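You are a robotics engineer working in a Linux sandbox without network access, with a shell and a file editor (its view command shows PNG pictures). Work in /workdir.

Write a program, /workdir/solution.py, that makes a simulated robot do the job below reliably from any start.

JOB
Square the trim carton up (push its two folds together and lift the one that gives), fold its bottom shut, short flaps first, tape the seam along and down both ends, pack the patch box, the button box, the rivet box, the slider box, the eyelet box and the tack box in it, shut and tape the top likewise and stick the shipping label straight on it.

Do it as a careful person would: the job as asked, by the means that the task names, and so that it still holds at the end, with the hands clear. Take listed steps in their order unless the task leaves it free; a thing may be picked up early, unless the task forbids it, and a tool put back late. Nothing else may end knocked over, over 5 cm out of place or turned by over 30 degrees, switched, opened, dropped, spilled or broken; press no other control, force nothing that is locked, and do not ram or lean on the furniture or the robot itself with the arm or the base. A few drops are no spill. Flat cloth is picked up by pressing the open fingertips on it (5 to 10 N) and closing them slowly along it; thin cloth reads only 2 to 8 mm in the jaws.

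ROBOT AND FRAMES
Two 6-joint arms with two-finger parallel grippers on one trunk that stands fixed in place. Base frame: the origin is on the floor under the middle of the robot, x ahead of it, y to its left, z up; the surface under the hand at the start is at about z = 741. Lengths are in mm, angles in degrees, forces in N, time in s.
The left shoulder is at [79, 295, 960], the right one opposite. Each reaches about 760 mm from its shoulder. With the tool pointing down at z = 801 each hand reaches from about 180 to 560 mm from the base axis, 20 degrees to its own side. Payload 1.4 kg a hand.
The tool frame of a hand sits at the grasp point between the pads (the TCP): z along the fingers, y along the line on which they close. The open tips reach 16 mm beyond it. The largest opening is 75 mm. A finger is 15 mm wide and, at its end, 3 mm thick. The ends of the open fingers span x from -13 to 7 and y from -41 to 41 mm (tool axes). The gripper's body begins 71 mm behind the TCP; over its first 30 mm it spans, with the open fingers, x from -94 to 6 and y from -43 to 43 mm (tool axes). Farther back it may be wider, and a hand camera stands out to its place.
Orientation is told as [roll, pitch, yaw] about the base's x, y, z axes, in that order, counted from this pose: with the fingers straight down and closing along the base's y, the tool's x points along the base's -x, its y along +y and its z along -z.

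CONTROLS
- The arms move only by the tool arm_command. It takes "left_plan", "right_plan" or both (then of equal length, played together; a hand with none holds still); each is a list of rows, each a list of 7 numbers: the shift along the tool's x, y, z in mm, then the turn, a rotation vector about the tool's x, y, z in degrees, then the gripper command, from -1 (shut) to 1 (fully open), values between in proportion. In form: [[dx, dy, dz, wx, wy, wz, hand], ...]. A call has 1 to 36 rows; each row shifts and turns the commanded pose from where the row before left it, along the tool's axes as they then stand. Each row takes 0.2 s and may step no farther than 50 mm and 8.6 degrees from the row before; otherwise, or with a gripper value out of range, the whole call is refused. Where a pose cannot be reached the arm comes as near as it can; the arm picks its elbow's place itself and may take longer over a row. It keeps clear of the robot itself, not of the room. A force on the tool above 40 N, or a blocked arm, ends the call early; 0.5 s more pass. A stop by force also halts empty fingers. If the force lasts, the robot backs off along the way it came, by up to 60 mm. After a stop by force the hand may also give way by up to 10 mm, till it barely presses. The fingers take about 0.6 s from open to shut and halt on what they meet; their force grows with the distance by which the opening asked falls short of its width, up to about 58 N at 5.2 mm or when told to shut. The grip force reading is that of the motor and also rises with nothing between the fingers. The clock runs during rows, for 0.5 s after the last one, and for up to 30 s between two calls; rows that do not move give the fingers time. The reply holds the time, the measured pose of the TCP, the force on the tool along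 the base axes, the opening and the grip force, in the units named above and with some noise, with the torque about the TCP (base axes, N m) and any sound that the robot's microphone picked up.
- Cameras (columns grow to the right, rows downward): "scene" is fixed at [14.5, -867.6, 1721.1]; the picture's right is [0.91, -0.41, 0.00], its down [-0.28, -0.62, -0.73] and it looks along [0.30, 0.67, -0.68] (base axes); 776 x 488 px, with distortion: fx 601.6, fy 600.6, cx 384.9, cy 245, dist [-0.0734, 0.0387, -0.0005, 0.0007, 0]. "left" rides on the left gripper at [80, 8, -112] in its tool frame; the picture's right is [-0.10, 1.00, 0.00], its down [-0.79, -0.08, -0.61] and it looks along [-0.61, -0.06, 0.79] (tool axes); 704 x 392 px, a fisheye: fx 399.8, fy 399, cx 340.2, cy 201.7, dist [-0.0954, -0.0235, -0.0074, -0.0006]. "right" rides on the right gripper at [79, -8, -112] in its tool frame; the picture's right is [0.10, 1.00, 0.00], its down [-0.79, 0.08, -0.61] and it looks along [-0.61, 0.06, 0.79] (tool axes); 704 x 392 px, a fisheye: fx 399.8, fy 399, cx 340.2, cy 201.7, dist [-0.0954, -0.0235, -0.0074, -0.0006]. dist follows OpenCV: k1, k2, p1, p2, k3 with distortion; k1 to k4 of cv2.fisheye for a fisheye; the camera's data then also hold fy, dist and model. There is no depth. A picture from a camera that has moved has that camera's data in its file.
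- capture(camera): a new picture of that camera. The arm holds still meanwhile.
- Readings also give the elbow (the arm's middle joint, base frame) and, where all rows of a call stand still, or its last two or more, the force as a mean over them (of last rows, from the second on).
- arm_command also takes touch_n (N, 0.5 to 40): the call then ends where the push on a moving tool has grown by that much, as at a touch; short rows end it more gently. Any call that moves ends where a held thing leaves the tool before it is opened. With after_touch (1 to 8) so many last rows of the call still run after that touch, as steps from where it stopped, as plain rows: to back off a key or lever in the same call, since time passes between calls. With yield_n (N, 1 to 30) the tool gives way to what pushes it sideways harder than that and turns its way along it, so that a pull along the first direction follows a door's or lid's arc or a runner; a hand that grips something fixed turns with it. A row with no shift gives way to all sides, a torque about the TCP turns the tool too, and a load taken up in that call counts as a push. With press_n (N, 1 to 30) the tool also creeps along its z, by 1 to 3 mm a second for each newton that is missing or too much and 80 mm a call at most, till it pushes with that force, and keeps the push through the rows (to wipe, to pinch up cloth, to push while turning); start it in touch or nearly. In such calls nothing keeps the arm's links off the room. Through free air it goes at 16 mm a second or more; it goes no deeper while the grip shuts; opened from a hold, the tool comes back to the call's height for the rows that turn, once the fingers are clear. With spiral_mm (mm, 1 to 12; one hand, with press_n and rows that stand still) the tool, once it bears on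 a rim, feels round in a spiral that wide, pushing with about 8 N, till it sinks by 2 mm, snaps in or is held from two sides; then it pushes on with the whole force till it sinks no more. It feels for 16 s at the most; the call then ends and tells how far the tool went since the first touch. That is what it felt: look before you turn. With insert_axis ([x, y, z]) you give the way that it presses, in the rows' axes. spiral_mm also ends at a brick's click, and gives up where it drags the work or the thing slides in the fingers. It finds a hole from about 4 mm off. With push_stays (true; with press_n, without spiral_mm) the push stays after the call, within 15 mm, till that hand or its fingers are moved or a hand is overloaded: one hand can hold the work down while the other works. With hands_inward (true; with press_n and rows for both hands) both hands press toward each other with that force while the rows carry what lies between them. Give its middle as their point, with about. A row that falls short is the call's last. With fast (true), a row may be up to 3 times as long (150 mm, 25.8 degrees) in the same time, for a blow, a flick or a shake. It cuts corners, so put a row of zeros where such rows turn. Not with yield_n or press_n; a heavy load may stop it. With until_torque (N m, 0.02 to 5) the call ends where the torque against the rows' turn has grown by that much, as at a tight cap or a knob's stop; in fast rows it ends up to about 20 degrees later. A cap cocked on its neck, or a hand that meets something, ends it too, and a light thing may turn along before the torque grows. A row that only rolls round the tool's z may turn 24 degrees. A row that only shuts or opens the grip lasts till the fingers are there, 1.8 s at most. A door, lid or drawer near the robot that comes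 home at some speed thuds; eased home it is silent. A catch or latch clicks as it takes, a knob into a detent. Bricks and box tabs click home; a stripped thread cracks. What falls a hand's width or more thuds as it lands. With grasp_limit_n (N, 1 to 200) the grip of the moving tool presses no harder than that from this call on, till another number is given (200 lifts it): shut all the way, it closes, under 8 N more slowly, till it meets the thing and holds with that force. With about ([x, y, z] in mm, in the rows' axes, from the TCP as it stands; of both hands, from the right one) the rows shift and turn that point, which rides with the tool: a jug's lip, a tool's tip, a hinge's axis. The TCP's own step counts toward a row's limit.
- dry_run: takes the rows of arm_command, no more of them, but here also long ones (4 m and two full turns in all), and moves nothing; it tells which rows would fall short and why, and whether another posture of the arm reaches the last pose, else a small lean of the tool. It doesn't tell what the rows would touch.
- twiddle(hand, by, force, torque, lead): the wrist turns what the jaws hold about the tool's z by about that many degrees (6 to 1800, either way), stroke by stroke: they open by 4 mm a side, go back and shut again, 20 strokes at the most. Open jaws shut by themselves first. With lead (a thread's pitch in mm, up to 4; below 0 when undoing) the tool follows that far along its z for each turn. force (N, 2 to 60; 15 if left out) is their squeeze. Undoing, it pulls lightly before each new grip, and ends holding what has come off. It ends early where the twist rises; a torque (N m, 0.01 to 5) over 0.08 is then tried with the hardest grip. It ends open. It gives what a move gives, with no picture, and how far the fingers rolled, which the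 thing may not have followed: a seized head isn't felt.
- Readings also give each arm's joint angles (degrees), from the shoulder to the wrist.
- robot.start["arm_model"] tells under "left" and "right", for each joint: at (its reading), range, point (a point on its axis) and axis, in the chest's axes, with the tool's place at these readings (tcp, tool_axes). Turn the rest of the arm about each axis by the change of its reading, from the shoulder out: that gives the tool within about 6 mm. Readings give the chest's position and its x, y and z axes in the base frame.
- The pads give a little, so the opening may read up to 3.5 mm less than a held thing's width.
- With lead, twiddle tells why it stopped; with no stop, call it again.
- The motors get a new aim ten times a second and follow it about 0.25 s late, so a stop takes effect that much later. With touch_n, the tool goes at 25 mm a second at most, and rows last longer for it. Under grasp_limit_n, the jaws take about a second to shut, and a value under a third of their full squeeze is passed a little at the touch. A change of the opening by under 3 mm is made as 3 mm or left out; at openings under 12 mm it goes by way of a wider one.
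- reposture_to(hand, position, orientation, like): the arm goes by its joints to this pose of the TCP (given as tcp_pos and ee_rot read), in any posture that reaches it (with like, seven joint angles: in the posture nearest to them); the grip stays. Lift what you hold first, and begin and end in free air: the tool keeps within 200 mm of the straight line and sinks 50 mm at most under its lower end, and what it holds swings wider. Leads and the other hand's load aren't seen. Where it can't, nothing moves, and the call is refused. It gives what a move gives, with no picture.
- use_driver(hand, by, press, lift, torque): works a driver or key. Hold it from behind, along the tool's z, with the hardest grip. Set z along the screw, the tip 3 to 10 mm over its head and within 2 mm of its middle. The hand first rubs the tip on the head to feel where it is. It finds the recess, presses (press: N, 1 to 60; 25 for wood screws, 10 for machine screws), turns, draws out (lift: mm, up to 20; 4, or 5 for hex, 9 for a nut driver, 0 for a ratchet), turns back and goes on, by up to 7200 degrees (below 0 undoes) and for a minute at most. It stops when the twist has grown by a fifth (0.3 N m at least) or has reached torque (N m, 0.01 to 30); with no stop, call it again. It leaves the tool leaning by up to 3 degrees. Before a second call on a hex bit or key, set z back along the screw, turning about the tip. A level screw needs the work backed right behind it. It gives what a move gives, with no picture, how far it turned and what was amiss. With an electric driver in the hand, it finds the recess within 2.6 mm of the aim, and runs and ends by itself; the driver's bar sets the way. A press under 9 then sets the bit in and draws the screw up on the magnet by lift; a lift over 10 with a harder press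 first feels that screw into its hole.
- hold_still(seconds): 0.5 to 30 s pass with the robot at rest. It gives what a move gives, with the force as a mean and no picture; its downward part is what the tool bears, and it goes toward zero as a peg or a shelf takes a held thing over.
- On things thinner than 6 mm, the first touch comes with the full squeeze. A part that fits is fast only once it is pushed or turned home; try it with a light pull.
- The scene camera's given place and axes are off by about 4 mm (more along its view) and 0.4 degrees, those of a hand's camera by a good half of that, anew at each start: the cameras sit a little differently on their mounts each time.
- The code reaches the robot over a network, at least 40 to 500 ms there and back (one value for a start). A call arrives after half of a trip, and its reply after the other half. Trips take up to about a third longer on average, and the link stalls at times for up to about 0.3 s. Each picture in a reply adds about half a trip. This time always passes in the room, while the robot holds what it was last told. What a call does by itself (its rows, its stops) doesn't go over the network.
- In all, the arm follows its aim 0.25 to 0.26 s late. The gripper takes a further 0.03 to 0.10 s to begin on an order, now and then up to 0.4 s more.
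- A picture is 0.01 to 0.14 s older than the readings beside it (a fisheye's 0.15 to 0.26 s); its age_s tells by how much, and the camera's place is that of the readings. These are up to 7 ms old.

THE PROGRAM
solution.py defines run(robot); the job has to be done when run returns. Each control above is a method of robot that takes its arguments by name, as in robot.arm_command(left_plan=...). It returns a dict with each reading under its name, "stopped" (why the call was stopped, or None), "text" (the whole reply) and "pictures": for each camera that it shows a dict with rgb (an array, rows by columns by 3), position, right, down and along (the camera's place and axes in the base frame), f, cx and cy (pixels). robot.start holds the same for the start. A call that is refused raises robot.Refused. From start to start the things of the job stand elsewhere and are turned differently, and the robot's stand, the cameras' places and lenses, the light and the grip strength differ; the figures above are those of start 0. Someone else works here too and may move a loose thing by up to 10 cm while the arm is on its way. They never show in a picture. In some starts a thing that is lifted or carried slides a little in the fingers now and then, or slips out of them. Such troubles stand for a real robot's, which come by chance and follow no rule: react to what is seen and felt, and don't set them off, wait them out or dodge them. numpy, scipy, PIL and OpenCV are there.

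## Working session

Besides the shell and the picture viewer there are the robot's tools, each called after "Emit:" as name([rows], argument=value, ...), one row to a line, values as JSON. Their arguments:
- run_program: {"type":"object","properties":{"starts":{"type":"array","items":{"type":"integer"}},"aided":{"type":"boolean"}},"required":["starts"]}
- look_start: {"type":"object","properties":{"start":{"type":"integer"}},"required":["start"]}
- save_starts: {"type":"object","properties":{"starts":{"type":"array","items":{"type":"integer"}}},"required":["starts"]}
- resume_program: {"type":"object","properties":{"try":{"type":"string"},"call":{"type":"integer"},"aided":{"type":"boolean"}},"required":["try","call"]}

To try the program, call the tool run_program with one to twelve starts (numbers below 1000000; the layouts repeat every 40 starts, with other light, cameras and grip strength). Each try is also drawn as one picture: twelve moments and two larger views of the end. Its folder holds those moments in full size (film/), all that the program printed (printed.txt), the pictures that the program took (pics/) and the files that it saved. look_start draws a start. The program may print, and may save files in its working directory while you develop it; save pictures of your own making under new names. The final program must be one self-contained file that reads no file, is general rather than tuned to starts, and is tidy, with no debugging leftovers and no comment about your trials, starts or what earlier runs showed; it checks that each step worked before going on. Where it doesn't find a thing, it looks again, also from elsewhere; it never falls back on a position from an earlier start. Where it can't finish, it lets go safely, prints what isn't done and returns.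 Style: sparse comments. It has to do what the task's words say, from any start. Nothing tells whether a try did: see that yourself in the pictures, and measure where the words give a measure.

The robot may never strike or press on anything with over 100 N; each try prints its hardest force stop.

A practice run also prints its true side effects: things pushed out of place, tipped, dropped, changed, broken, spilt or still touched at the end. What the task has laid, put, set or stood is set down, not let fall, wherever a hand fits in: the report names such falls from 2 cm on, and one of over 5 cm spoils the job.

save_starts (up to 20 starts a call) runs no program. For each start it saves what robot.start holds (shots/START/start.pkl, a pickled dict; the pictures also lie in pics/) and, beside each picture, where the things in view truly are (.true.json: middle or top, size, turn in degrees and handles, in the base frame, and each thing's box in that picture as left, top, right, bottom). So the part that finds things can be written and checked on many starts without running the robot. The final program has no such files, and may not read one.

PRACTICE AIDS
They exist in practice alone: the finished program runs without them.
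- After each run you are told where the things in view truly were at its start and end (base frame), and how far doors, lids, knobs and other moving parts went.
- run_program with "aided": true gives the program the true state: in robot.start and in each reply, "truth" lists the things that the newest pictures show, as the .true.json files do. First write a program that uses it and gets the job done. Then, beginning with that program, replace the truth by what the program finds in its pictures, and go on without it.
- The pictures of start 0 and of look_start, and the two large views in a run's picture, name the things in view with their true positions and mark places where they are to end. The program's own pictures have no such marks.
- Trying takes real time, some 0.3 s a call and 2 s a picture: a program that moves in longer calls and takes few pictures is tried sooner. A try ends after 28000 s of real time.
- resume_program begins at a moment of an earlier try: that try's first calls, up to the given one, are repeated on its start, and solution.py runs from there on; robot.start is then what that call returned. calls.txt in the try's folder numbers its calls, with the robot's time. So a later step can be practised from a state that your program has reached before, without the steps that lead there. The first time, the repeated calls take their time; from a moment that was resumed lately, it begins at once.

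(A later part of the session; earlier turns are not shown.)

```bash
cd /workdir && cat > dev2.py <<'EOF'
import json,pickle,glob,sys
exec("".join(open(f).read() for f in sorted(glob.glob("/workdir/src/*.py"))))
np.set_printoptions(suppress=True,precision=1,linewidth=200)
def load(f):
    f=f[:-4] if f.endswith('.png') else f
    d=json.load(open(f+'.json')); d['rgb']=cv2.imread(f+'.png')[:,:,::-1].copy(); return Cam(d)
def start(s): return pickle.load(open(f'/workdir/shots/{s}/start.pkl','rb'))
def truth(s):
    T={}
    for c in ['scene','left','right']:
        for t in json.load(open(f'/workdir/shots/{s}/pics/000_{c}.true.json'))['things']: T[t['name']]=t
    return T
def save(f,ims,cols=None):
    if not isinstance(ims,list): ims=[ims]
    cols=cols or len(ims)
    ims=[np.dstack([i]*3) if i.ndim==2 else i for i in ims]
    h=max(i.shape[0] for i in ims); w=max(i.shape[1] for i in ims)
    ims=[np.pad(i,((0,h-i.shape[0]+2),(0,w-i.shape[1]+2),(0,0))) for i in ims]
    while len(ims)%cols: ims.append(ims[0]*0)
    cv2.imwrite(f,np.vstack([np.hstack(ims[k:k+cols]) for k in range(0,len(ims),cols)])[:,:,::-1])
class _R: pass
def arms(s=7):
    r=_R(); r.start=start(s); return Arms(r)
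def I(v): return ",".join("%d" % round(x) for x in np.ravel(v))
EOF
cat > c1.py <<'EOF'
from dev2 import *
from scipy.optimize import least_squares
import itertools
CO=np.array(list(itertools.product((-.5,.5),repeat=3)))
def mk(d):
    c=Cam.__new__(Cam); c.p=np.array(d['cp']); c.R=np.array(d['cR']); c.f=np.array(d['f']); c.c=np.array(d['c']); c.k=np.array(d['k']); c.fish=True; c.w,c.h=704,392; return c
def obs(d):
    O=[]
    for t in d['truth']:
        if 'box' in t and 'size' in t and (t['name'].endswith(' box') or t['name']=='shipping label'):
            b=t['box']
            if b[0]<3 or b[1]<3 or b[2]>700 or b[3]>388: continue
            O.append(((CO*t['size'])@rz(t['yaw']).T+t['centre'],np.array(b,float)))
    return O
def res(c,O):
    r=[]
    for P,b in O:
        uv=c.project(P); r.append(np.r_[uv.min(0),uv.max(0)]-b)
    return np.ravel(r)
if __name__=='__main__':
  for st in (7,0):
    for l in list(open(f'runs/036_start{st}/cal.txt'))[::4]:
        d=json.loads(l); c=mk(d); O=obs(d); p0,R0=c.p.copy(),c.R.copy()
        if len(O)<4: continue
        r0=res(c,O)
        def f(x):
            c.p=p0+x[:3]; c.R=from_rotvec(x[3:6])@R0; return res(c,O)+np.tile([x[6]-x[8],x[7]-x[8],x[6]+x[8],x[7]+x[8]],len(O))*[0]
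        s=least_squares(f,np.zeros(9),loss='soft_l1'); r=f(s.x)
        R=np.array(d['R']); tcp=c.p+c.R@R0.T@(np.array(d['p'])-p0)
        print(st,d['side'][0],I(d['q']),len(O),'px0 %.1f px %.1f'%(r0.std(),r.std()),'dcam',I(s.x[:3]),'dtcp',I(tcp-d['p']),'rot base',s.x[3:6],'tool',R.T@s.x[3:6], r.reshape(-1,4).mean(0))
EOF
python3 c1.py
```

```text
(no output)
```

```bash
cd /workdir && python3 - <<'EOF'
import json
L=[json.loads(l) for l in open('runs/036_start7/cal.txt')]
print(len(L)); print(L[0]['truth'][:3]); 
EOF
ls runs/036_start7/pics | head
```

```text
52
[{'name': 'trim carton', 'centre': [406.0, -35.0, 743.0], 'size': [240.0, 101.0, 4.0], 'yaw': -93.0, 'tilt': 0, 'foot_top_z': [741.0, 744.0]}, {'name': 'patch box', 'centre': [633.0, 15.0, 759.0], 'size': [68.0, 50.0, 36.0], 'yaw': -124.0, 'tilt': 1, 'foot_top_z': [740.0, 777.0]}, {'name': 'trim carton inside', 'top': [361.0, -33.0, 829.0], 'size': [228.0, 158.0], 'yaw': -93.0}]
000_left.json
000_left.png
000_right.json
000_right.png
000_scene.json
000_scene.png
005_left.json
005_left.png
009_left.json
009_left.png
```

```bash
cd /workdir && python3 - <<'EOF'
from dev2 import *
import itertools
CO=np.array(list(itertools.product((-.5,.5),repeat=3)))
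ims=[]
for st,idx in ((7,(0,9,30)),(0,(3,12,40))):
    L=[json.loads(l) for l in open(f'runs/036_start{st}/cal.txt')]
    for i in idx:
        d=L[i]; c=load(f'runs/036_start{st}/pics/%03d_%s'%(d['n'],d['side'])); im=c.rgb.copy()
        for t in d['truth']:
            if t['name'].endswith(' box') or t['name']=='shipping label':
                uv=c.project((CO*t['size'])@rz(t['yaw']).T+t['centre'])
                cv2.polylines(im,[cv2.convexHull(uv.astype(np.float32)).astype(np.int32)],True,(255,0,255),1)
        ims.append(im)
save('tmp/a.png',ims,2)
EOF
```

```text
Traceback (most recent call last):
  File "<stdin>", line 8, in <module>
  File "/workdir/dev2.py", line 6, in load
    d=json.load(open(f+'.json')); d['rgb']=cv2.imread(f+'.png')[:,:,::-1].copy(); return Cam(d)
                ~~~~^^^^^^^^^^^
FileNotFoundError: [Errno 2] No such file or directory: 'runs/036_start7/pics/004_left.json'
```

View /workdir/tmp/a.png

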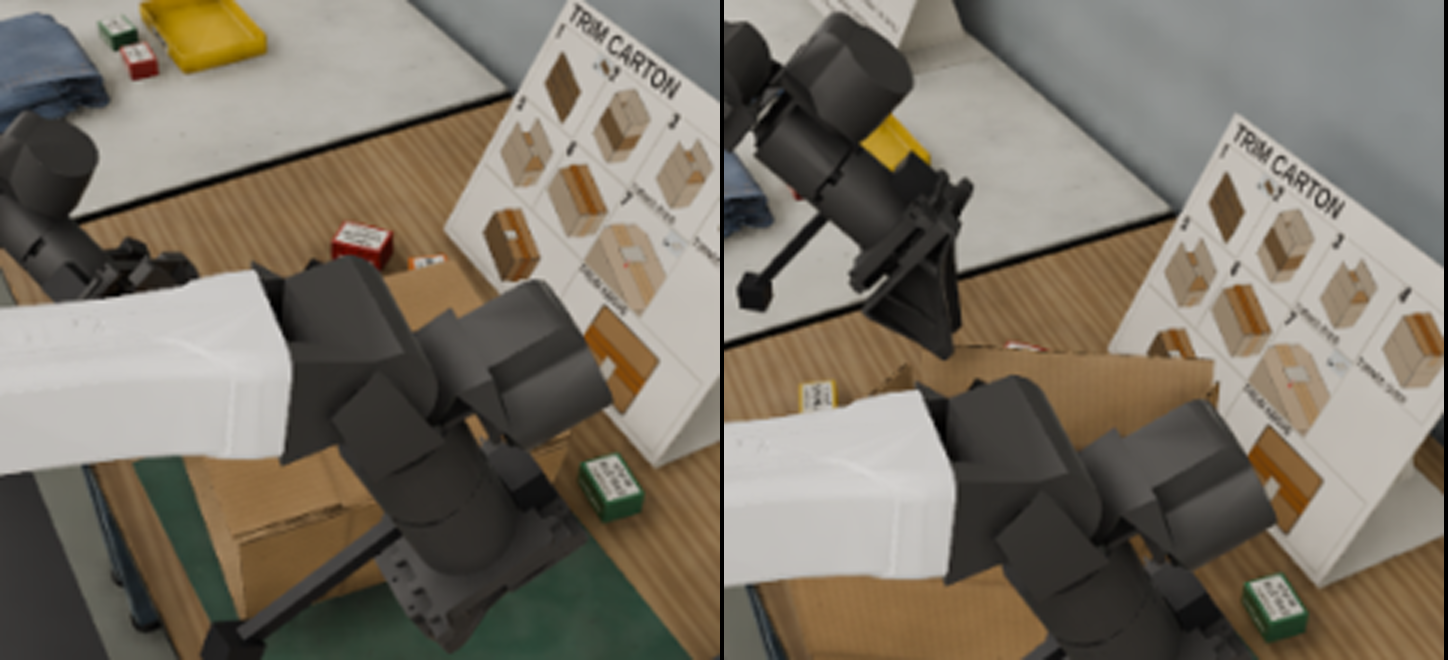

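```bash
cd /workdir && cat > c2.py <<'EOF'
from dev2 import *
import itertools
CO=np.array(list(itertools.product((-.5,.5),repeat=3)))
def data(st):
    L=[json.loads(l) for l in open(f'runs/036_start{st}/cal.txt')]
    F=sorted(glob.glob(f'runs/036_start{st}/pics/*.png'))[3:]
    assert len(F)==len(L)
    for d,f in zip(L,F): d['cam']=load(f)
    return L
if __name__=='__main__':
  ims=[]
  for st,idx in ((7,(0,9,30)),(0,(3,12,40))):
    L=data(st)
    for i in idx:
        d=L[i]; c=d['cam']; im=c.rgb.copy()
        for t in d['truth']:
            if t['name'].endswith(' box') or t['name']=='shipping label':
                uv=c.project((CO*t['size'])@rz(t['yaw']).T+t['centre'])
                cv2.polylines(im,[cv2.convexHull(uv.astype(np.float32)).astype(np.int32)],True,(255,0,255),1)
        ims.append(im)
  save('tmp/a.png',ims,2)
EOF
python3 c2.py
```

```text
(no output)
```

View /workdir/tmp/a.png

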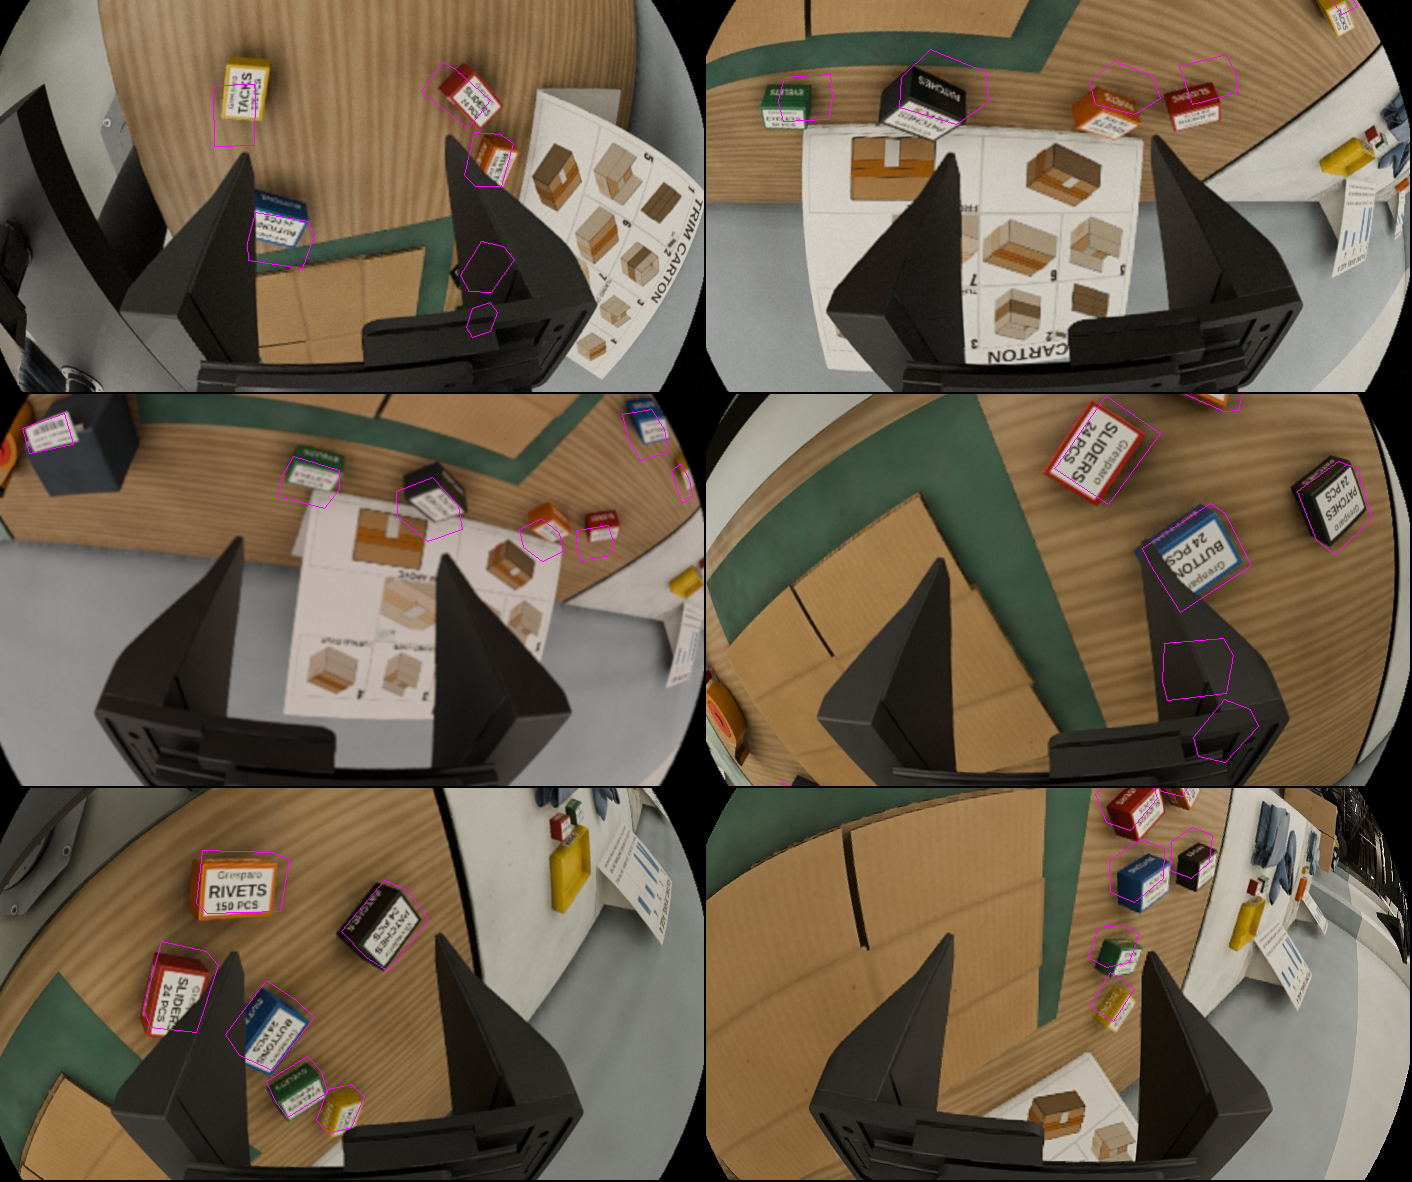

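```bash
cd /workdir && cat > c3.py <<'EOF'
from c2 import *
sift=cv2.SIFT_create(contrastThreshold=0.025)
def feats(c):
    g=cv2.cvtColor(c.rgb,cv2.COLOR_RGB2GRAY); m=np.full(g.shape,255,np.uint8)
    cv2.fillPoly(m,[np.array([(90,392),(90,300),(225,135),(275,135),(275,310),(415,310),(415,125),(470,125),(615,295),(615,392)])],0)
    yy,xx=np.mgrid[:392,:704]; m[np.hypot(xx-c.c[0],yy-c.c[1])>345]=0
    k,d=sift.detectAndCompute(g,m); uv=np.array([x.pt for x in k]); d=np.sqrt(d/d.sum(1,keepdims=True))
    return c.rays(uv)@c.R,d,uv
for st in (7,0,3,12):
    L=data(st); F=[feats(d['cam']) for d in L]; M=[]
    for i in range(len(L)):
        for j in range(i):
            S=F[i][1]@F[j][1].T; o=np.argsort(-S,1)[:,:2]; r=np.arange(len(S))
            d1,d2=[np.sqrt(2-2*np.minimum(1,S[r,o[:,k]])) for k in (0,1)]
            ok=(d1<0.7*d2)&(S.argmax(0)[o[:,0]]==r)
            a,b=F[i][0][ok],F[j][0][o[ok,0]]; ci,cj=L[i]['cam'],L[j]['cam']
            A,B=a@ci.R.T,b@cj.R.T; t=unit(cj.p-ci.p)
            e=np.einsum('ij,ij->i',np.cross(A,B),np.tile(t,(len(A),1)))/np.sqrt((np.cross(A,t)**2).sum(1)+(np.cross(B,t)**2).sum(1))
            k=np.abs(e)<0.1
            if k.sum()>=8: M+=[(i,j,*x,*y) for x,y in zip(a[k][:60],b[k][:60])]
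    print(st,np.mean([len(f[0]) for f in F]),len(M))
    for d in L: d['cam'].rgb=None
    pickle.dump(([{k:v for k,v in d.items() if k!='cam'} for d in L],np.array(M)),open(f'tmp/m{st}.pkl','wb'))
EOF
time python3 c3.py
cat > c4.py <<'EOF'
from dev2 import *
from scipy.optimize import least_squares
def grav(k,q):
    p,R,pts,ax=k.chain(q)
    ms=[(1.3,(pts[1]+pts[2])/2,1),(1.0,(pts[2]+pts[3])/2,2),(0.45,(pts[3]+pts[4])/2,3),(0.35,pts[5],4),(0.7,p+R@V(-35,0,-90),5)]
    t=np.zeros(6)
    for m,c,j in ms: t[:j+1]+=np.einsum('ij,ij->i',ax[:j+1],np.cross(c-pts[:j+1],-EZ*9.81*m))/1000
    return t
def prep(st):
    L,M=pickle.load(open(f'tmp/m{st}.pkl','rb'))
    for d in L:
        k=d['k']=Kin(d['model'],V(0,0,960)); d['q']=k.ik(np.array(d['p']),np.array(d['R']),d['q'])[0]; d['g']=grav(k,d['q'])
        R=np.array(d['R']); d['tp']=R.T@(np.array(d['cp'])-d['p']); d['tR']=R.T@np.array(d['cR'])
    return L,M
def epi(P,Rs,M):
    i,j=M[:,0].astype(int),M[:,1].astype(int)
    A=np.einsum('nij,nj->ni',Rs[i],M[:,2:5]); B=np.einsum('nij,nj->ni',Rs[j],M[:,5:8]); t=P[j]-P[i]
    return 400*(np.cross(A,B)*t).sum(1)/np.sqrt((np.cross(A,t)**2).sum(1)+(np.cross(B,t)**2).sum(1))
def fit(L,M,terms,v=1):
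    n=6*len(terms)+6
    def poses(x):
        P,Rs=[],[]
        for d in L:
            y=x[:n] if d['side']=='left' else x[n:]
            dq=sum(y[6*i:6*i+6]*T(d) for i,(nm,T,sg) in enumerate(terms))
            p,R=d['k'].chain(d['q']+dq)[:2]
            P.append(p+R@(d['tp']+y[-6:-3])); Rs.append(R@from_rotvec(y[-3:])@d['tR'])
        return np.array(P),np.array(Rs)
    sig=np.tile(np.r_[np.repeat([t[2] for t in terms],6),[2.4]*3,[.25]*3],2)
    x=np.zeros(2*n); K=M[::max(1,len(M)//5000)]
    for sc in (10,3,1):
        s=least_squares(lambda x:np.r_[epi(*poses(x),K),x/sig*2],x,loss='cauchy',f_scale=sc,max_nfev=12); x=s.x
    e=np.abs(epi(*poses(x),M)); print([t[0] for t in terms],'median %.2f  <1.5: %.2f'%(np.median(e),(e<1.5).mean()))
    if v:
        with np.printoptions(precision=2):
            for i,nm in enumerate([t[0] for t in terms]+['cam']): print('    ',nm,x[6*i:6*i+6],x[n+6*i:n+6*i+6])
    return x,poses
OFF=('off',lambda d:1,3); FLEX=('flex',lambda d:d['g'],1); BL=('lash',lambda d:np.tanh(d['g']/0.05),1); LAG=('lag',lambda d:np.array(d['aim'])-d['q'],1); SC=('scale',lambda d:(d['q']-V(20,30,100,20,80,0))/57,2)
if __name__=='__main__':
  for st in map(int,sys.argv[1:]):
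    L,M=prep(st); print(st,'raw',np.median(np.abs(epi(np.array([d['cp'] for d in L]),np.array([d['cR'] for d in L]),M))))
    fit(L,M,[OFF]); fit(L,M,[OFF,FLEX]); fit(L,M,[OFF,FLEX,BL,LAG,SC])
EOF
time python3 c4.py 7 0
```

```text
7 622.9807692307693 22217
0 697.5961538461538 17721
3 665.0961538461538 18433
12 735.1538461538462 15949
7 raw 8.968009740389286
['off'] median 0.74  <1.5: 0.79
     off [-2.66  1.03  0.07  3.59 -2.57  6.1 ] [ 1.98 -0.16  1.26 -3.23  1.52  1.95]
     cam [ 0.12 -4.22 -5.08 -0.19 -0.01 -0.  ] [ 2.37 -1.52 -5.15  0.02  0.07  0.01]
['off', 'flex'] median 0.56  <1.5: 0.85
     off [-2.3   0.46 -0.07  3.6  -2.49  6.24] [ 1.88 -1.42  1.96 -3.08  1.49  1.9 ]
     flex [-0.    0.04  0.03  0.81  1.12  0.01] [ 0.    0.11 -0.04  0.33  0.63  0.99]
     cam [-1.28 -3.37  0.94 -0.08  0.09  0.01] [ 0.33 -1.41 -2.96  0.03  0.21  0.01]
['off', 'flex', 'lash', 'lag', 'scale'] median 0.38  <1.5: 0.89
     off [-2.43  2.55 -0.08  2.72 -2.5   6.23] [ 2.46 -1.32  1.66 -2.65  1.48  2.09]
     flex [ 0.   -0.27  0.34  0.15  0.38  0.  ] [-0.    0.11 -0.06 -0.02  0.34  0.07]
     lash [ 0.    0.07 -0.01  0.17  0.06 -0.13] [-0.   -0.08  0.09  0.09  0.08  0.05]
     lag [-0.44 -0.02  0.02 -0.01 -0.03 -0.01] [-0.41 -0.05 -0.06 -0.03 -0.01 -0.18]
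     scale [-0.14  1.85 -0.7  -0.22 -0.13 -0.08] [-0.18 -0.8  -0.59 -0.47 -0.08 -0.  ]
     cam [-2.89 -3.02 -1.73 -0.03  0.    0.  ] [-1.1  -0.52 -2.16  0.03  0.16  0.02]
0 raw 3.8210022543718383
['off'] median 0.73  <1.5: 0.76
     off [ 1.01  0.23  0.03  2.1   0.76 -1.22] [-0.72  0.34 -0.16  3.61 -0.64 -3.22]
     cam [ 1.39  1.97 -3.61  0.09  0.05 -0.01] [ 4.07 -0.68 -5.65  0.34 -0.14  0.01]
['off', 'flex'] median 0.59  <1.5: 0.81
     off [ 1.07  0.58  0.29  1.82  0.77 -1.31] [-1.01 -0.34  0.79  2.98 -0.62 -3.27]
     flex [-0.   -0.04 -0.11  0.92  1.19  0.41] [ 0.    0.05 -0.03  0.36  0.72  2.48]
     cam [ 2.37  1.88  2.03  0.08  0.11 -0.01] [ 3.77 -1.32 -3.62  0.26 -0.09  0.01]
['off', 'flex', 'lash', 'lag', 'scale'] median 0.42  <1.5: 0.85
     off [ 0.98  0.77 -0.69  1.74  0.84 -1.22] [-1.04  0.12 -0.13  2.81 -0.54 -3.28]
     flex [ 0.    0.04 -0.    0.43  0.22  0.01] [ 0.    0.05  0.11  0.17  0.25 -0.02]
     lash [ 0.    0.07 -0.06  0.13  0.12  0.02] [-0.    0.01 -0.01  0.05  0.08  0.05]
     lag [-0.25 -0.04 -0.01 -0.06 -0.   -0.21] [-0.48 -0.06 -0.05 -0.08  0.09 -0.22]
     scale [-0.26 -0.28  0.15  0.07 -0.3  -0.05] [ 0.06  0.2   0.2   0.07 -0.24 -0.02]
     cam [ 2.66  1.63  1.78  0.1  -0.03 -0.01] [ 3.8  -1.72 -2.74  0.22 -0.14  0.01]
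real	0m40.148s
user	1m7.819s
sys	0m2.816s

real	0m37.449s
user	0m51.244s
sys	0m0.136s
```

```bash
cd /workdir && cat > c5.py <<'EOF'
from c4 import *
from scipy.sparse import lil_matrix
D={st:prep(st) for st in (7,0,3,12)}
def poses(L,x,sh):
    P,Rs=[],[]
    for d in L:
        y=x[:12] if d['side']=='left' else x[12:]
        dq=y[:6]+sh[:6]*d['g']+sh[6:12]*np.tanh(d['g']/0.05)+sh[12:18]*(np.array(d['aim'])-d['q'])
        p,R=d['k'].chain(d['q']+dq)[:2]
        P.append(p+R@(d['tp']+y[6:9])); Rs.append(R@from_rotvec(y[9:])@d['tR'])
    return np.array(P),np.array(Rs)
sig=np.tile(np.r_[[3]*6,[2.4]*3,[.25]*3],2)
if __name__=='__main__':
    X=np.r_[np.concatenate([fit(*D[st],[OFF],0)[0] for st in D]),np.zeros(18)]
    K={st:D[st][1][::max(1,len(D[st][1])//5000)] for st in D}
    def f(X): return np.concatenate([np.r_[epi(*poses(D[st][0],X[24*i:24*i+24],X[-18:]),K[st]),X[24*i:24*i+24]/sig*3] for i,st in enumerate(D)]+[X[-18:]*3])
    s=least_squares(f,X,loss='cauchy',f_scale=0.7,max_nfev=15); X=s.x
    with np.printoptions(precision=2):
        print(X[-18:].reshape(3,6))
        for i,st in enumerate(D):
            print(st,np.median(np.abs(epi(*poses(D[st][0],X[24*i:24*i+24],X[-18:]),D[st][1])))); print(X[24*i:24*i+24].reshape(2,12))
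    np.save('tmp/X.npy',X)
EOF
time python3 c5.py
cat > c6.py <<'EOF'
from c5 import *
from c2 import data,CO
X=np.load('tmp/X.npy'); ims=[]
for i,(st,idx) in enumerate(((7,(0,9,30)),(0,(3,12,40)))):
    L=data(st); P,Rs=poses(D[st][0],X[24*i:24*i+24],X[-18:])
    for j in idx:
        d=L[j]; c=d['cam']; c.p,c.R=P[j],Rs[j]; im=c.rgb.copy()
        for t in d['truth']:
            if t['name'].endswith(' box') or t['name']=='shipping label':
                uv=c.project((CO*t['size'])@rz(t['yaw']).T+t['centre'])
                cv2.polylines(im,[(cv2.convexHull(uv.astype(np.float32))*16).astype(np.int32)],True,(255,0,255),1,cv2.LINE_AA,4)
        ims.append(im)
save('tmp/a.png',ims,2)
EOF
python3 c6.py
```

```text
['off'] median 0.74  <1.5: 0.79
['off'] median 0.73  <1.5: 0.76
['off'] median 0.81  <1.5: 0.75
['off'] median 0.82  <1.5: 0.74
[[ 0.    0.07 -0.    0.34  0.55  0.05]
 [-0.   -0.08  0.13  0.13  0.1   0.02]
 [-0.45 -0.05 -0.03 -0.06 -0.03 -0.14]]
7 0.45940519726616685
[[-2.7   0.31  0.08  3.77 -2.5   6.62 -2.22 -2.26 -1.84 -0.05  0.06  0.39]
 [ 2.36 -0.67  0.59 -2.64  1.47  2.14  0.13 -1.16 -1.26 -0.01  0.19  0.01]]
0 0.4822412997144921
[[ 1.02 -0.09  0.06  1.62  0.78 -1.24  1.77  1.53  0.56  0.11 -0.03 -0.  ]
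 [-0.74 -0.3   0.19  3.02 -0.52 -3.25  3.46 -1.46 -2.75  0.24 -0.12  0.  ]]
3 0.4447609709746001
[[-0.27  0.34 -0.07  1.75 -0.15  1.01 -1.26 -2.44  2.74  0.04  0.26 -0.51]
 [ 0.09 -0.03  0.35  0.67 -0.1   1.93  1.39 -0.01 -3.92  0.03  0.16  0.  ]]
12 0.5211999500877804
[[ 4.12 -0.12 -0.39 -5.19 -1.55 -2.3  -0.24  0.86 -2.57  0.09  0.22 -0.01]
 [-4.06 -0.77  1.06  4.75  1.31  0.36 -1.13  0.14  1.56  0.07 -0.43 -0.  ]]
real	0m41.415s
user	0m51.774s
sys	0m0.280s
```

View /workdir/tmp/a.png

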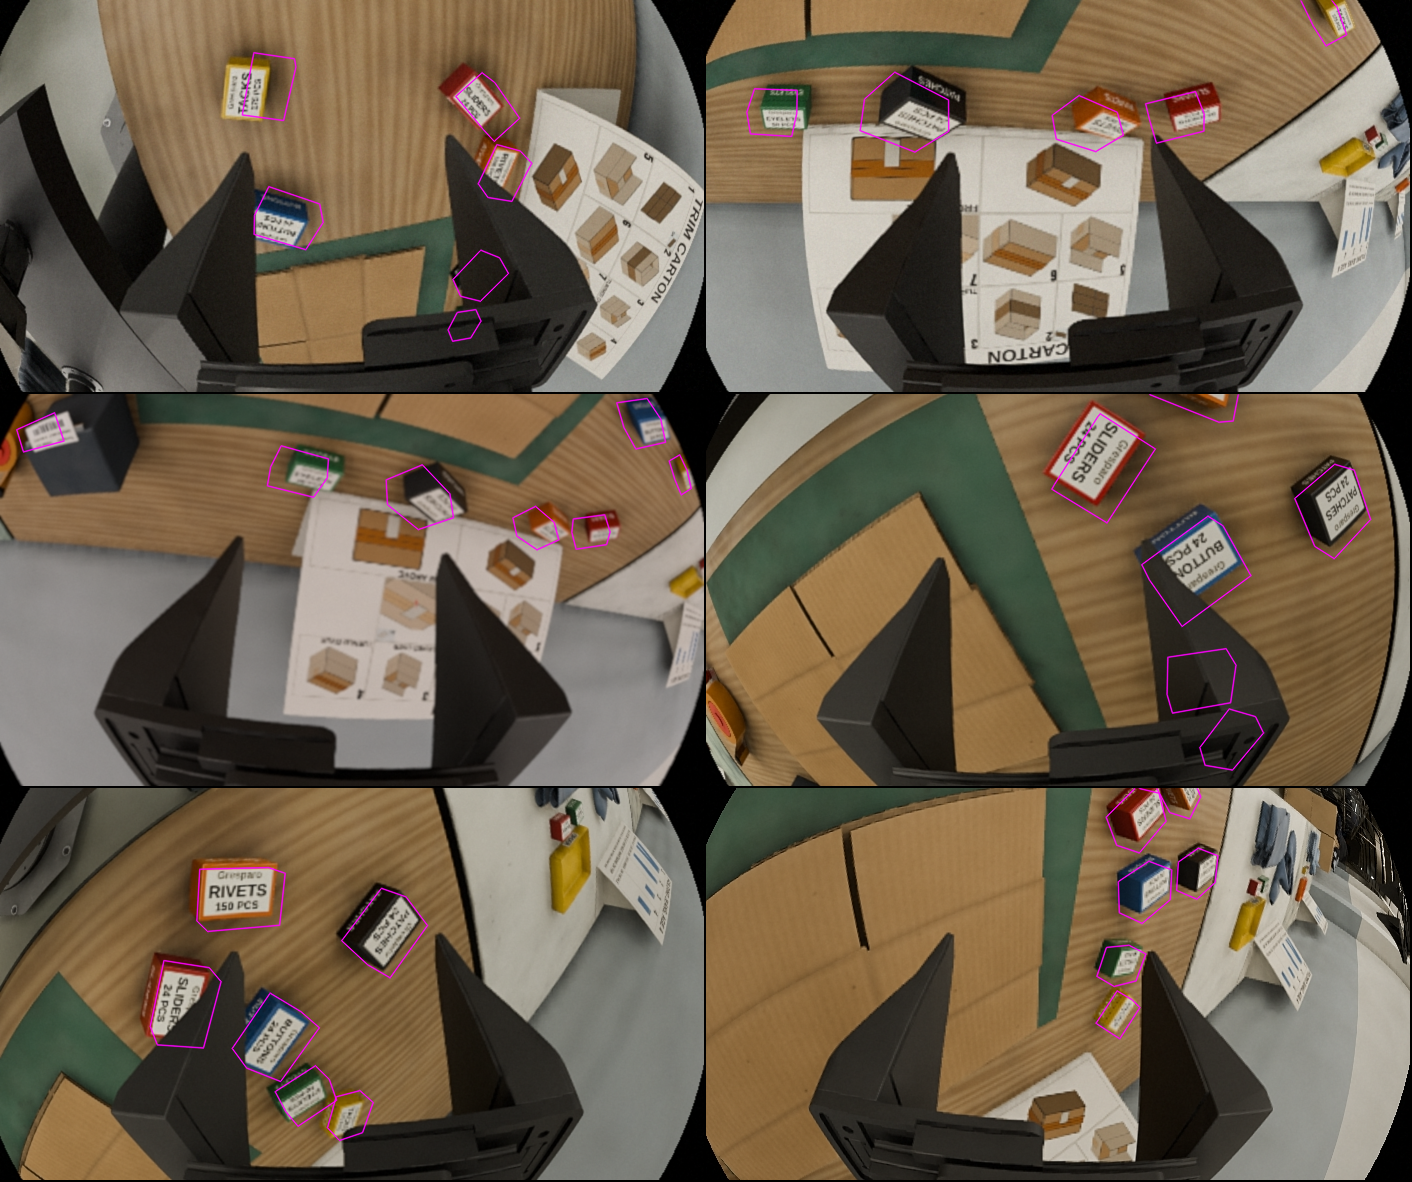

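```bash
cd /workdir && cat > c7.py <<'EOF'
from c4 import *
from c2 import data,CO
D={st:prep(st) for st in (7,0,3,12)}
SH=np.load('tmp/X.npy')[-18:]
def poses(L,x,sh=SH):
    P,Rs=[],[]
    for d in L:
        y=x[:18] if d['side']=='left' else x[18:]
        dq=y[:6]+sh[:6]*d['g']+sh[6:12]*np.tanh(d['g']/0.05)+sh[12:18]*(np.array(d['aim'])-d['q'])
        p,R=d['k'].chain(d['q']+dq)[:2]
        B=from_rotvec(y[15:18]); o=d['k'].pt[0]; p=o+B@(p-o)+y[12:15]; R=B@R
        P.append(p+R@(d['tp']+y[6:9])); Rs.append(R@from_rotvec(y[9:12])@d['tR'])
    return np.array(P),np.array(Rs)
def anchors(st,P,Rs):
    "centroid of each box's white top label"
    L=data(st); A=[]
    for j,d in enumerate(L):
        c=d['cam']; c.p,c.R=P[j],Rs[j]
        for t in d['truth']:
            if not t['name'].endswith(' box'): continue
            top=np.array(t['centre'])+EZ*t['size'][2]/2; v=unit(c.p-top); uv=c.project(top)
            if v[2]<0.75 or not(40<uv[0]<660 and 30<uv[1]<300) or (150<uv[0]<300 or 400<uv[0]<600) and uv[1]>100: continue
            g=np.stack(np.meshgrid(np.arange(-70,71.),np.arange(-70,71.),[0.]),-1)[:,:,0]+top
            im=c.sample(g); hsv=cv2.cvtColor(im,cv2.COLOR_RGB2HSV)
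            m=cv2.morphologyEx(((hsv[...,1]<55)&(hsv[...,2]>135)).astype(np.uint8),cv2.MORPH_CLOSE,np.ones((7,7)))
            for cn in cv2.findContours(m,cv2.RETR_EXTERNAL,cv2.CHAIN_APPROX_SIMPLE)[0]:
                (x,y),(w,h),_=cv2.minAreaRect(cn)
                if abs(max(w,h)-t['size'][0]*.85)<7 and abs(min(w,h)-t['size'][1]*.8)<7 and math.hypot(x-70,y-70)<40:
                    A.append((j,*top,*(unit(top+V(x-70,y-70,0)-c.p)@c.R)))
    return np.array(A)
def anc(P,Rs,A):
    j=A[:,0].astype(int); v=np.einsum('nji,nj->ni',Rs[j],A[:,1:4]-P[j]); v/=np.linalg.norm(v,axis=1)[:,None]
    return (400*(v-A[:,4:])).ravel()
if __name__=='__main__':
  X0=np.load('tmp/X.npy')
  for i,st in enumerate(D):
    L,M=D[st]; K=M[::max(1,len(M)//4000)]
    x=np.r_[X0[24*i:24*i+12],np.zeros(6),X0[24*i+12:24*i+24],np.zeros(6)]
    A=anchors(st,*poses(L,x)); np.save(f'tmp/A{st}.npy',A)
    for bt,br in ((0.01,0.001),(20,0.001),(20,1)):
        sig=np.tile(np.r_[[3]*6,[2.4]*3,[.25]*3,[bt]*3,[br]*3],2)
        for sc in (8,2,0.7):
            x=least_squares(lambda x:np.r_[epi(*poses(L,x),K),np.tile(anc(*poses(L,x),A),8),x/sig*1.5],x*(sig>0.05),loss='cauchy',f_scale=sc,max_nfev=8,x_scale=sig).x
        print(st,len(A),'epi %.2f anc %.2f'%(np.median(np.abs(epi(*poses(L,x),M))),np.median(np.abs(anc(*poses(L,x),A)))))
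        if bt>1:
          with np.printoptions(precision=1): print(x.reshape(2,18))
EOF
time python3 c7.py
```

```text
7 14 epi 0.46 anc 8.81
7 14 epi 0.41 anc 0.21
[[-0.2 -0.  -0.   3.9 -2.5  6.2 -1.  -2.9 -1.4 -0.  -0.1  0.  18.8 10.6 -0.9  0.  -0.   0. ]
 [ 0.4 -0.1  0.5 -2.9  1.5  2.1  0.2 -1.  -1.1 -0.   0.2  0.  -4.8  2.4  7.9 -0.  -0.   0. ]]
7 14 epi 0.41 anc 0.21
[[-0.1 -0.  -0.1  4.  -2.5  6.2 -1.2 -2.8 -1.4 -0.  -0.   0.  16.4 10.7 -6.5  0.1 -0.9  0. ]
 [ 0.1 -0.1  0.5 -2.9  1.5  2.1  0.1 -0.9 -1.1 -0.   0.2  0.  -9.7  4.1 -0.4 -0.1 -1.2  0. ]]
0 38 epi 0.79 anc 2.36
0 38 epi 0.47 anc 0.29
[[ 0.4 -0.2  0.1  1.6  0.8 -1.2  1.8  1.4  0.6  0.1 -0.   0.  10.4 -0.8  0.   0.   0.  -0. ]
 [-0.3 -0.3  0.5  2.9 -0.5 -3.3  3.5 -2.  -3.1  0.2 -0.1  0.  16.4  1.3  1.9 -0.  -0.  -0. ]]
0 38 epi 0.47 anc 0.24
[[ 0.3 -0.2  0.1  1.6  0.8 -1.2  1.7  1.4  0.5  0.1 -0.   0.   7.8 -1.4 -5.   0.1 -1.  -0. ]
 [-0.3 -0.3  0.6  2.8 -0.6 -3.3  2.9 -1.9 -3.   0.2 -0.1  0.  13.1  2.  -7.2  0.2 -1.3 -0. ]]
3 43 epi 0.87 anc 1.33
3 43 epi 0.43 anc 0.26
[[ 0.  -0.2  0.   1.8 -0.2  1.5 -0.5 -1.5  3.   0.   0.2  0.  10.6  1.6  1.6  0.   0.  -0. ]
 [ 0.   0.3  0.4  0.4 -0.1  1.9  1.7  0.2 -3.5  0.1  0.1 -0.   8.7 -2.2  9.  -0.  -0.   0. ]]
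3 43 epi 0.40 anc 0.20
[[-0.  -0.6  0.2  1.8 -0.2  1.5 -0.4 -1.3  3.2  0.   0.1  0.   8.3  1.2 -4.2  0.1 -0.7  0. ]
 [-0.   0.5  0.3  0.3 -0.   2.   1.7  0.4 -3.5  0.1  0.1 -0.   4.1 -0.4 -2.3  0.  -1.6 -0. ]]
12 23 epi 0.52 anc 17.75
12 23 epi 0.52 anc 0.28
[[ -0.4  -0.2  -0.4  -5.2  -1.6  -2.3  -0.3   0.8  -2.5   0.1   0.2  -0.  -21.4   1.5   3.4  -0.    0.    0. ]
 [  0.5  -0.7   1.1   4.7   1.3   0.4  -1.1   0.2   1.5   0.1  -0.4  -0.   25.8   2.4   4.3   0.   -0.    0. ]]
12 23 epi 0.52 anc 0.27
[[ -0.4  -0.3  -0.3  -5.2  -1.6  -2.3  -0.3   0.8  -2.4   0.1   0.2  -0.  -21.3   0.5   4.4   0.4   0.1   0. ]
 [  0.4  -0.6   1.1   4.7   1.3   0.4  -1.4   0.3   1.6   0.1  -0.4  -0.   24.9   2.3  -3.9   0.5  -0.5   0. ]]
real	1m36.046s
user	1m57.015s
sys	0m0.140s
```

```bash
cd /workdir && cat > c8.py <<'EOF'
from c7 import *
X0=np.load('tmp/X.npy'); out={}
for i,st in enumerate(D):
    L,M=D[st]; K=M[::max(1,len(M)//4000)]; A=np.load(f'tmp/A{st}.npy')
    x=np.r_[X0[24*i:24*i+12],np.zeros(6),X0[24*i+12:24*i+24],np.zeros(6)]; x[[0,18]]=0
    sig=np.tile(np.r_[.4,.6,.6,4,3,4,[2.4]*3,[.25]*3,[20]*3,[.001]*3],2)
    for sc in (8,2,0.7):
        x=least_squares(lambda x:np.r_[epi(*poses(L,x),K),np.tile(anc(*poses(L,x),A),8),x/sig*1.5],x,loss='cauchy',f_scale=sc,max_nfev=8,x_scale=sig).x
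    out[st]=x; S=start(st)
    for s,y in zip(SIDES,x.reshape(2,18)):
        k=Kin(S['arm_model'][s],V(0,0,960)); 
        def err(q):
            g=grav(k,q); p0=k.chain(q)[0]
            return k.chain(q+y[:6]+SH[:6]*g+SH[6:12]*np.tanh(g/.05))[0]+y[12:15]-p0
        E=np.array([err(d['q']) for d in L if d['side']==s])
        print(st,s,'start',S[s+'_tcp_pos'],err(k.at),'t',y[12:15],'rms',np.sqrt((E**2).mean(0)), [err(k.ik(V(x,SIGN[s]*yy,800),rpy(0,0,0),k.at)[0]) for x,yy in ((400,150),(400,300))])
pickle.dump(out,open('tmp/cal_true.pkl','wb'))
EOF
python3 c8.py
```

```text
7 left start [299.1, 146.5, 992.0] [1.5 8.2 2.1] t [18.9 10.7 -0.8] rms [7.1 8.7 6. ] [array([-0.3,  6.9,  0.3]), array([ 0.8, -0.5,  0.6])]
7 right start [321.2, -84.4, 957.5] [3.8 7.4 1.5] t [-4.9  2.5  8. ] rms [2.5 4.2 4.5] [array([2. , 4.7, 1.2]), array([1.9, 2.1, 2.1])]
0 left start [329.6, 217.8, 957.6] [ 2.6  2.6 -0.1] t [10.4 -0.9  0. ] rms [3.6 3.1 4.2] [array([ 1.4,  3.5, -1.6]), array([ 1. ,  0.1, -0.8])]
0 right start [268.9, -49.4, 958.0] [  5.9 -11.9   1.4] t [16.4  1.2  1.8] rms [8.9 6.6 9.1] [array([ 1.1, -7.5,  1.4]), array([-0.1, -1.2,  1.8])]
3 left start [251.6, 477.0, 993.8] [ 4.3 -5.4  1.8] t [10.6  1.6  1.6] rms [3.2 3.2 3.2] [array([1.4, 3.5, 0.5]), array([ 1. , -0.2,  1.1])]
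3 right start [305.0, -135.9, 958.4] [ 5.1 -2.7  4.2] t [ 8.7 -2.2  8.9] rms [5.8 3.  4. ] [array([ 1.8, -3.3,  2.4]), array([ 1.4, -0.4,  3.3])]
12 left start [263.9, 461.9, 957.4] [-0.8 13.1  1.2] t [-21.4   1.7   3.4] rms [ 7.6  7.5 10.3] [array([-1.4, -6.5, -0.4]), array([ 1. ,  1. , -0.6])]
12 right start [306.7, -131.0, 959.4] [  4.4 -11.6   5. ] t [25.6  2.5  4.3] rms [10.3 10.7 10.4] [array([ 0.9, -8.2,  5.8]), array([-1.3,  1.5,  6.8])]
```

```bash
cd /workdir && python3 - <<'EOF'
s=open('src/a_math.py').read()
s=s.replace('''from scipy.spatial.distance import cdist''','''from scipy.optimize import least_squares
from scipy.spatial.distance import cdist''')
s=s.replace('''        self.K = [np.array([[0, -a[2], a[1]], [a[2], 0, -a[0]], [-a[1], a[0], 0]]) for a in self.ax]

    def chain(self, q):
        R, t = np.eye(3), np.zeros(3)
''','''        self.K = [np.array([[0, -a[2], a[1]], [a[2], 0, -a[0]], [-a[1], a[0], 0]]) for a in self.ax]
        self.base = np.zeros(3)

    def chain(self, q):
        R, t = np.eye(3), self.base
''')
s=s.replace('''    def margin(self, q):''','''    def sag(self, q):
        """How far the links and gears give under their own weight, in degrees a joint."""
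        p, R, pts, axs = self.chain(q)
        masses = ((1.3, (pts[1] + pts[2]) / 2), (1.0, (pts[2] + pts[3]) / 2), (0.45, (pts[3] + pts[4]) / 2), (0.35, pts[5]),
                  (0.7, p + R @ V(-35, 0, -90)))
        torque = np.zeros(6)
        for j, (mass, at) in enumerate(masses, 2):
            arm = at - pts[:j]
            torque[:j] += (axs[:j, 1] * arm[:, 0] - axs[:j, 0] * arm[:, 1]) * mass * 0.00981
        return V(0, 0.07, 0, 0.34, 0.55, 0) * torque + V(0, -0.08, 0.13, 0.13, 0.1, 0) * np.tanh(torque / 0.05)

    def margin(self, q):''')
open('src/a_math.py','w').write(s)
EOF
cat > src/c_calib.py <<'EOF'


# ---------------------------------------------------------------- self-calibration

# For each arm: joint zeros, shift of its base, shift and turn of its camera; and how far each may be off.
SPREAD = V(0.4, 0.5, 0.5, 4, 2.5, 4, 2, 2, 2, 2.4, 2.4, 2.4, 0.25, 0.25, 0.25)


def finger_mask(cam):
    """True where a hand camera sees past its own fingers, open or shut."""
    mask = np.hypot(*(np.mgrid[:cam.h, :cam.w][::-1] - cam.c[:, None, None])) < 0.86 * cam.f[0]
    mask = mask.astype(np.uint8)
    outline = [(90, 392), (90, 300), (225, 135), (275, 135), (275, 310), (415, 310), (415, 125), (470, 125), (615, 295), (615, 392)]
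    return cv2.fillPoly(mask, [np.array(outline)], 0)


def keypoints(cam):
    grey = cv2.cvtColor(cam.rgb, cv2.COLOR_RGB2GRAY)
    points, words = cv2.SIFT_create(contrastThreshold=0.025).detectAndCompute(grey, finger_mask(cam))
    if len(points) < 2:
        return np.zeros((2, 3)), np.zeros((2, 128))
    return cam.rays([k.pt for k in points]) @ cam.R, np.sqrt(words / words.sum(1, keepdims=True))


def ray_misses(places, turns, pairs):
    """By how many pixels the two rays of each matched point miss each other."""
    i, j = pairs[:, 0].astype(int), pairs[:, 1].astype(int)
    a, b = np.einsum("nij,nj->ni", turns[i], pairs[:, 2:5]), np.einsum("nij,nj->ni", turns[j], pairs[:, 5:8])
    base = places[j] - places[i]
    return 400 * (np.cross(a, b) * base).sum(1) / np.sqrt((np.cross(a, base) ** 2 + np.cross(b, base) ** 2).sum(1) + 1e-9)


def fit_errors(kin, views):
    """The arms' hidden errors, from views (side, joint angles, camera mount, picture) of the same still scene."""
    found = [keypoints(view[3]) for view in views]
    pairs = []
    for i, (rays_i, words_i) in enumerate(found):
        for j, (rays_j, words_j) in enumerate(found[:i]):
            apart = np.sqrt(np.maximum(2 - 2 * words_i @ words_j.T, 0))
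            best, two = apart.argmin(1), np.partition(apart, 1, axis=1)
            good = np.flatnonzero((two[:, 0] < 0.72 * two[:, 1]) & (apart.argmin(0)[best] == np.arange(len(best))))
            if len(good) >= 6:
                pairs += [(i, j, *rays_i[k], *rays_j[best[k]]) for k in good[::1 + len(good) // 60]]
    if len(pairs) < 300:
        raise Failed("the hand cameras show too little to calibrate the arms")
    pairs = np.array(pairs)
    home = {s: kin[s].ik(V(400, 300 * SIGN[s], 800), R_DOWN, V(0, 40, 110, 30, 90, 0))[0] for s in SIDES}

    def errors(x):
        out = {s: e * SPREAD for s, e in zip(SIDES, x.reshape(2, -1))}
        for s, e in out.items():
            e[6:9] += kin[s].chain(home[s])[0] - kin[s].chain(home[s] + e[:6] + kin[s].sag(home[s]))[0]
        return out

    def misses(x):
        error = errors(x)
        places, turns = [], []
        for s, q, (offset, tilt), _ in views:
            p, R = kin[s].chain(q + error[s][:6])[:2]
            places.append(p + error[s][6:9] + R @ (offset + error[s][9:12]))
            turns.append(R @ from_rotvec(error[s][12:]) @ tilt)
        return ray_misses(np.array(places), np.array(turns), pairs)

    x = np.zeros(2 * len(SPREAD))
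    for scale in (16, 5, 2, 0.8):
        x = least_squares(lambda x: np.r_[np.sqrt(np.log1p((misses(x) / scale) ** 2)) * np.sign(misses(x)) * 0.5, x], x, max_nfev=10).x
    return errors(x), float(np.median(np.abs(misses(x))))
EOF
python3 - <<'EOF'
s=open('/workdir/src/c_calib.py').read()
s=s.replace('''    x = np.zeros(2 * len(SPREAD))
    for scale in (16, 5, 2, 0.8):
        x = least_squares(lambda x: np.r_[np.sqrt(np.log1p((misses(x) / scale) ** 2)) * np.sign(misses(x)) * 0.5, x], x, max_nfev=10).x
''','''    x = np.zeros(2 * len(SPREAD))
    for scale in (16, 5, 2, 0.8):
        x = least_squares(lambda x, scale=scale: np.r_[soften(misses(x) / scale) * 0.4, x], x, max_nfev=10).x
''').replace('''def finger_mask''','''def soften(r):
    """Residuals whose squares grow only slowly for outliers."""
    return np.sign(r) * np.sqrt(np.log1p(r * r))


def finger_mask''')
open('/workdir/src/c_calib.py','w').write(s)
EOF
cat > c9.py <<'EOF'
from c7 import *
import time
TR=pickle.load(open('tmp/cal_true.pkl','rb')); rng=np.random.default_rng(1)
for st in D:
    L=D[st][0]; C=data(st); kin={d['side']:d['k'] for d in L}
    for n in (10,14):
      for rep in range(2):
        idx=np.r_[rng.permutation(26)[:n],26+rng.permutation(26)[:n]]
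        views=[(L[i]['side'],L[i]['q']+L[i]['k'].sag(L[i]['q'])+SH[12:]*(np.array(L[i]['aim'])-L[i]['q']),(L[i]['tp'],L[i]['tR']),C[i]['cam']) for i in idx]
        t=time.time(); E,m=fit_errors(kin,views); o=''
        for s,y in zip(SIDES,TR[st].reshape(2,18)):
            e=[];w=[]
            for d in L:
                if d['side']!=s: continue
                a,b=kin[s].chain(d['q']+E[s][:6]),kin[s].chain(d['q']+y[:6]); e.append(a[0]+E[s][6:9]-b[0]-y[12:15]); w.append(norm(rotvec(a[1]@b[1].T)))
            o+=' | mean %s sd %s rot %.2f'%(np.mean(e,0),np.std(e,0),np.mean(w))
        print(st,n,'%.2f'%m,'%.0fs'%(time.time()-t),o)
EOF
python3 c9.py
```

```text
7 10 0.46 4s  | mean [ 0.  -0.2 -1. ] sd [0.3 0.2 0.1] rot 0.17 | mean [-1.3 -1.2 -1.2] sd [0.5 0.5 0.2] rot 0.22
7 10 0.50 4s  | mean [-1.2 -0.  -1.3] sd [0.4 0.7 0.3] rot 0.22 | mean [-2.8 -1.3 -1. ] sd [0.3 0.1 0.1] rot 0.13
7 14 0.52 6s  | mean [-0.6 -1.5 -0.6] sd [0.3 0.5 0.1] rot 0.26 | mean [-1.5  0.  -2. ] sd [0.4 0.3 0.1] rot 0.19
7 14 0.49 6s  | mean [-0.7 -0.1 -0.3] sd [0.5 0.2 0.1] rot 0.21 | mean [-1.6 -1.4 -1.3] sd [0.3 0.5 0.2] rot 0.18
0 10 0.72 4s  | mean [ 0.3  0.9 -0.5] sd [0.9 0.3 0.5] rot 0.57 | mean [-0.5  0.5 -0.3] sd [0.5 0.3 0.1] rot 0.13
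0 10 0.69 4s  | mean [ 0.  -0.2 -0.3] sd [0.9 0.8 0.2] rot 0.52 | mean [-0.5  0.6  0.3] sd [0.6 0.4 0.2] rot 0.07
0 14 0.69 5s  | mean [-0.6 -0.2  0.2] sd [0.6 0.3 0.1] rot 0.26 | mean [-0.3  1.3 -0.4] sd [0.4 0.3 0.1] rot 0.14
0 14 0.64 5s  | mean [-0.7  0.7  0.2] sd [0.5 0.2 0. ] rot 0.16 | mean [-0.7  0.7 -0.4] sd [0.6 0.4 0.1] rot 0.17
3 10 0.54 3s  | mean [-0.8 -0.3 -0.8] sd [0.1 0.1 0.1] rot 0.07 | mean [-2.1  0.8 -2.8] sd [0.2 0.2 0.5] rot 0.29
3 10 0.64 3s  | mean [-0.1 -0.5 -1.8] sd [0.2 0.1 0.3] rot 0.29 | mean [-0.7  1.  -2.3] sd [0.2 0.1 0.1] rot 0.17
3 14 0.62 5s  | mean [-0.4 -0.1 -2.1] sd [0.1 0.2 0.2] rot 0.15 | mean [-0.9  0.3 -2.1] sd [0.2 0.3 0.1] rot 0.07
3 14 0.70 4s  | mean [-0.1  0.1 -1.3] sd [0.2 0.1 0.2] rot 0.19 | mean [-1.4  0.6 -2.4] sd [0.1 0.3 0.2] rot 0.18
12 10 0.79 4s  | mean [ 0.7 -0.9 -1.8] sd [0.5 0.4 0.1] rot 0.25 | mean [ 0.1 -1.2 -3.5] sd [0.6 1.  0.5] rot 0.37
12 10 0.80 4s  | mean [ 0.7 -1.7 -2.9] sd [0.4 0.4 0.2] rot 0.25 | mean [-0.3 -0.6 -2.9] sd [0.7 0.4 0.3] rot 0.09
12 14 0.79 5s  | mean [ 0.5 -1.3 -3. ] sd [0.1 0.1 0.1] rot 0.07 | mean [ 0.  -1.  -2.6] sd [0.4 0.5 0.2] rot 0.13
12 14 0.76 5s  | mean [ 0.1 -1.3 -2.9] sd [0.3 0.2 0.1] rot 0.06 | mean [-0.2 -0.9 -2.8] sd [0.2 0.3 0.2] rot 0.08
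```

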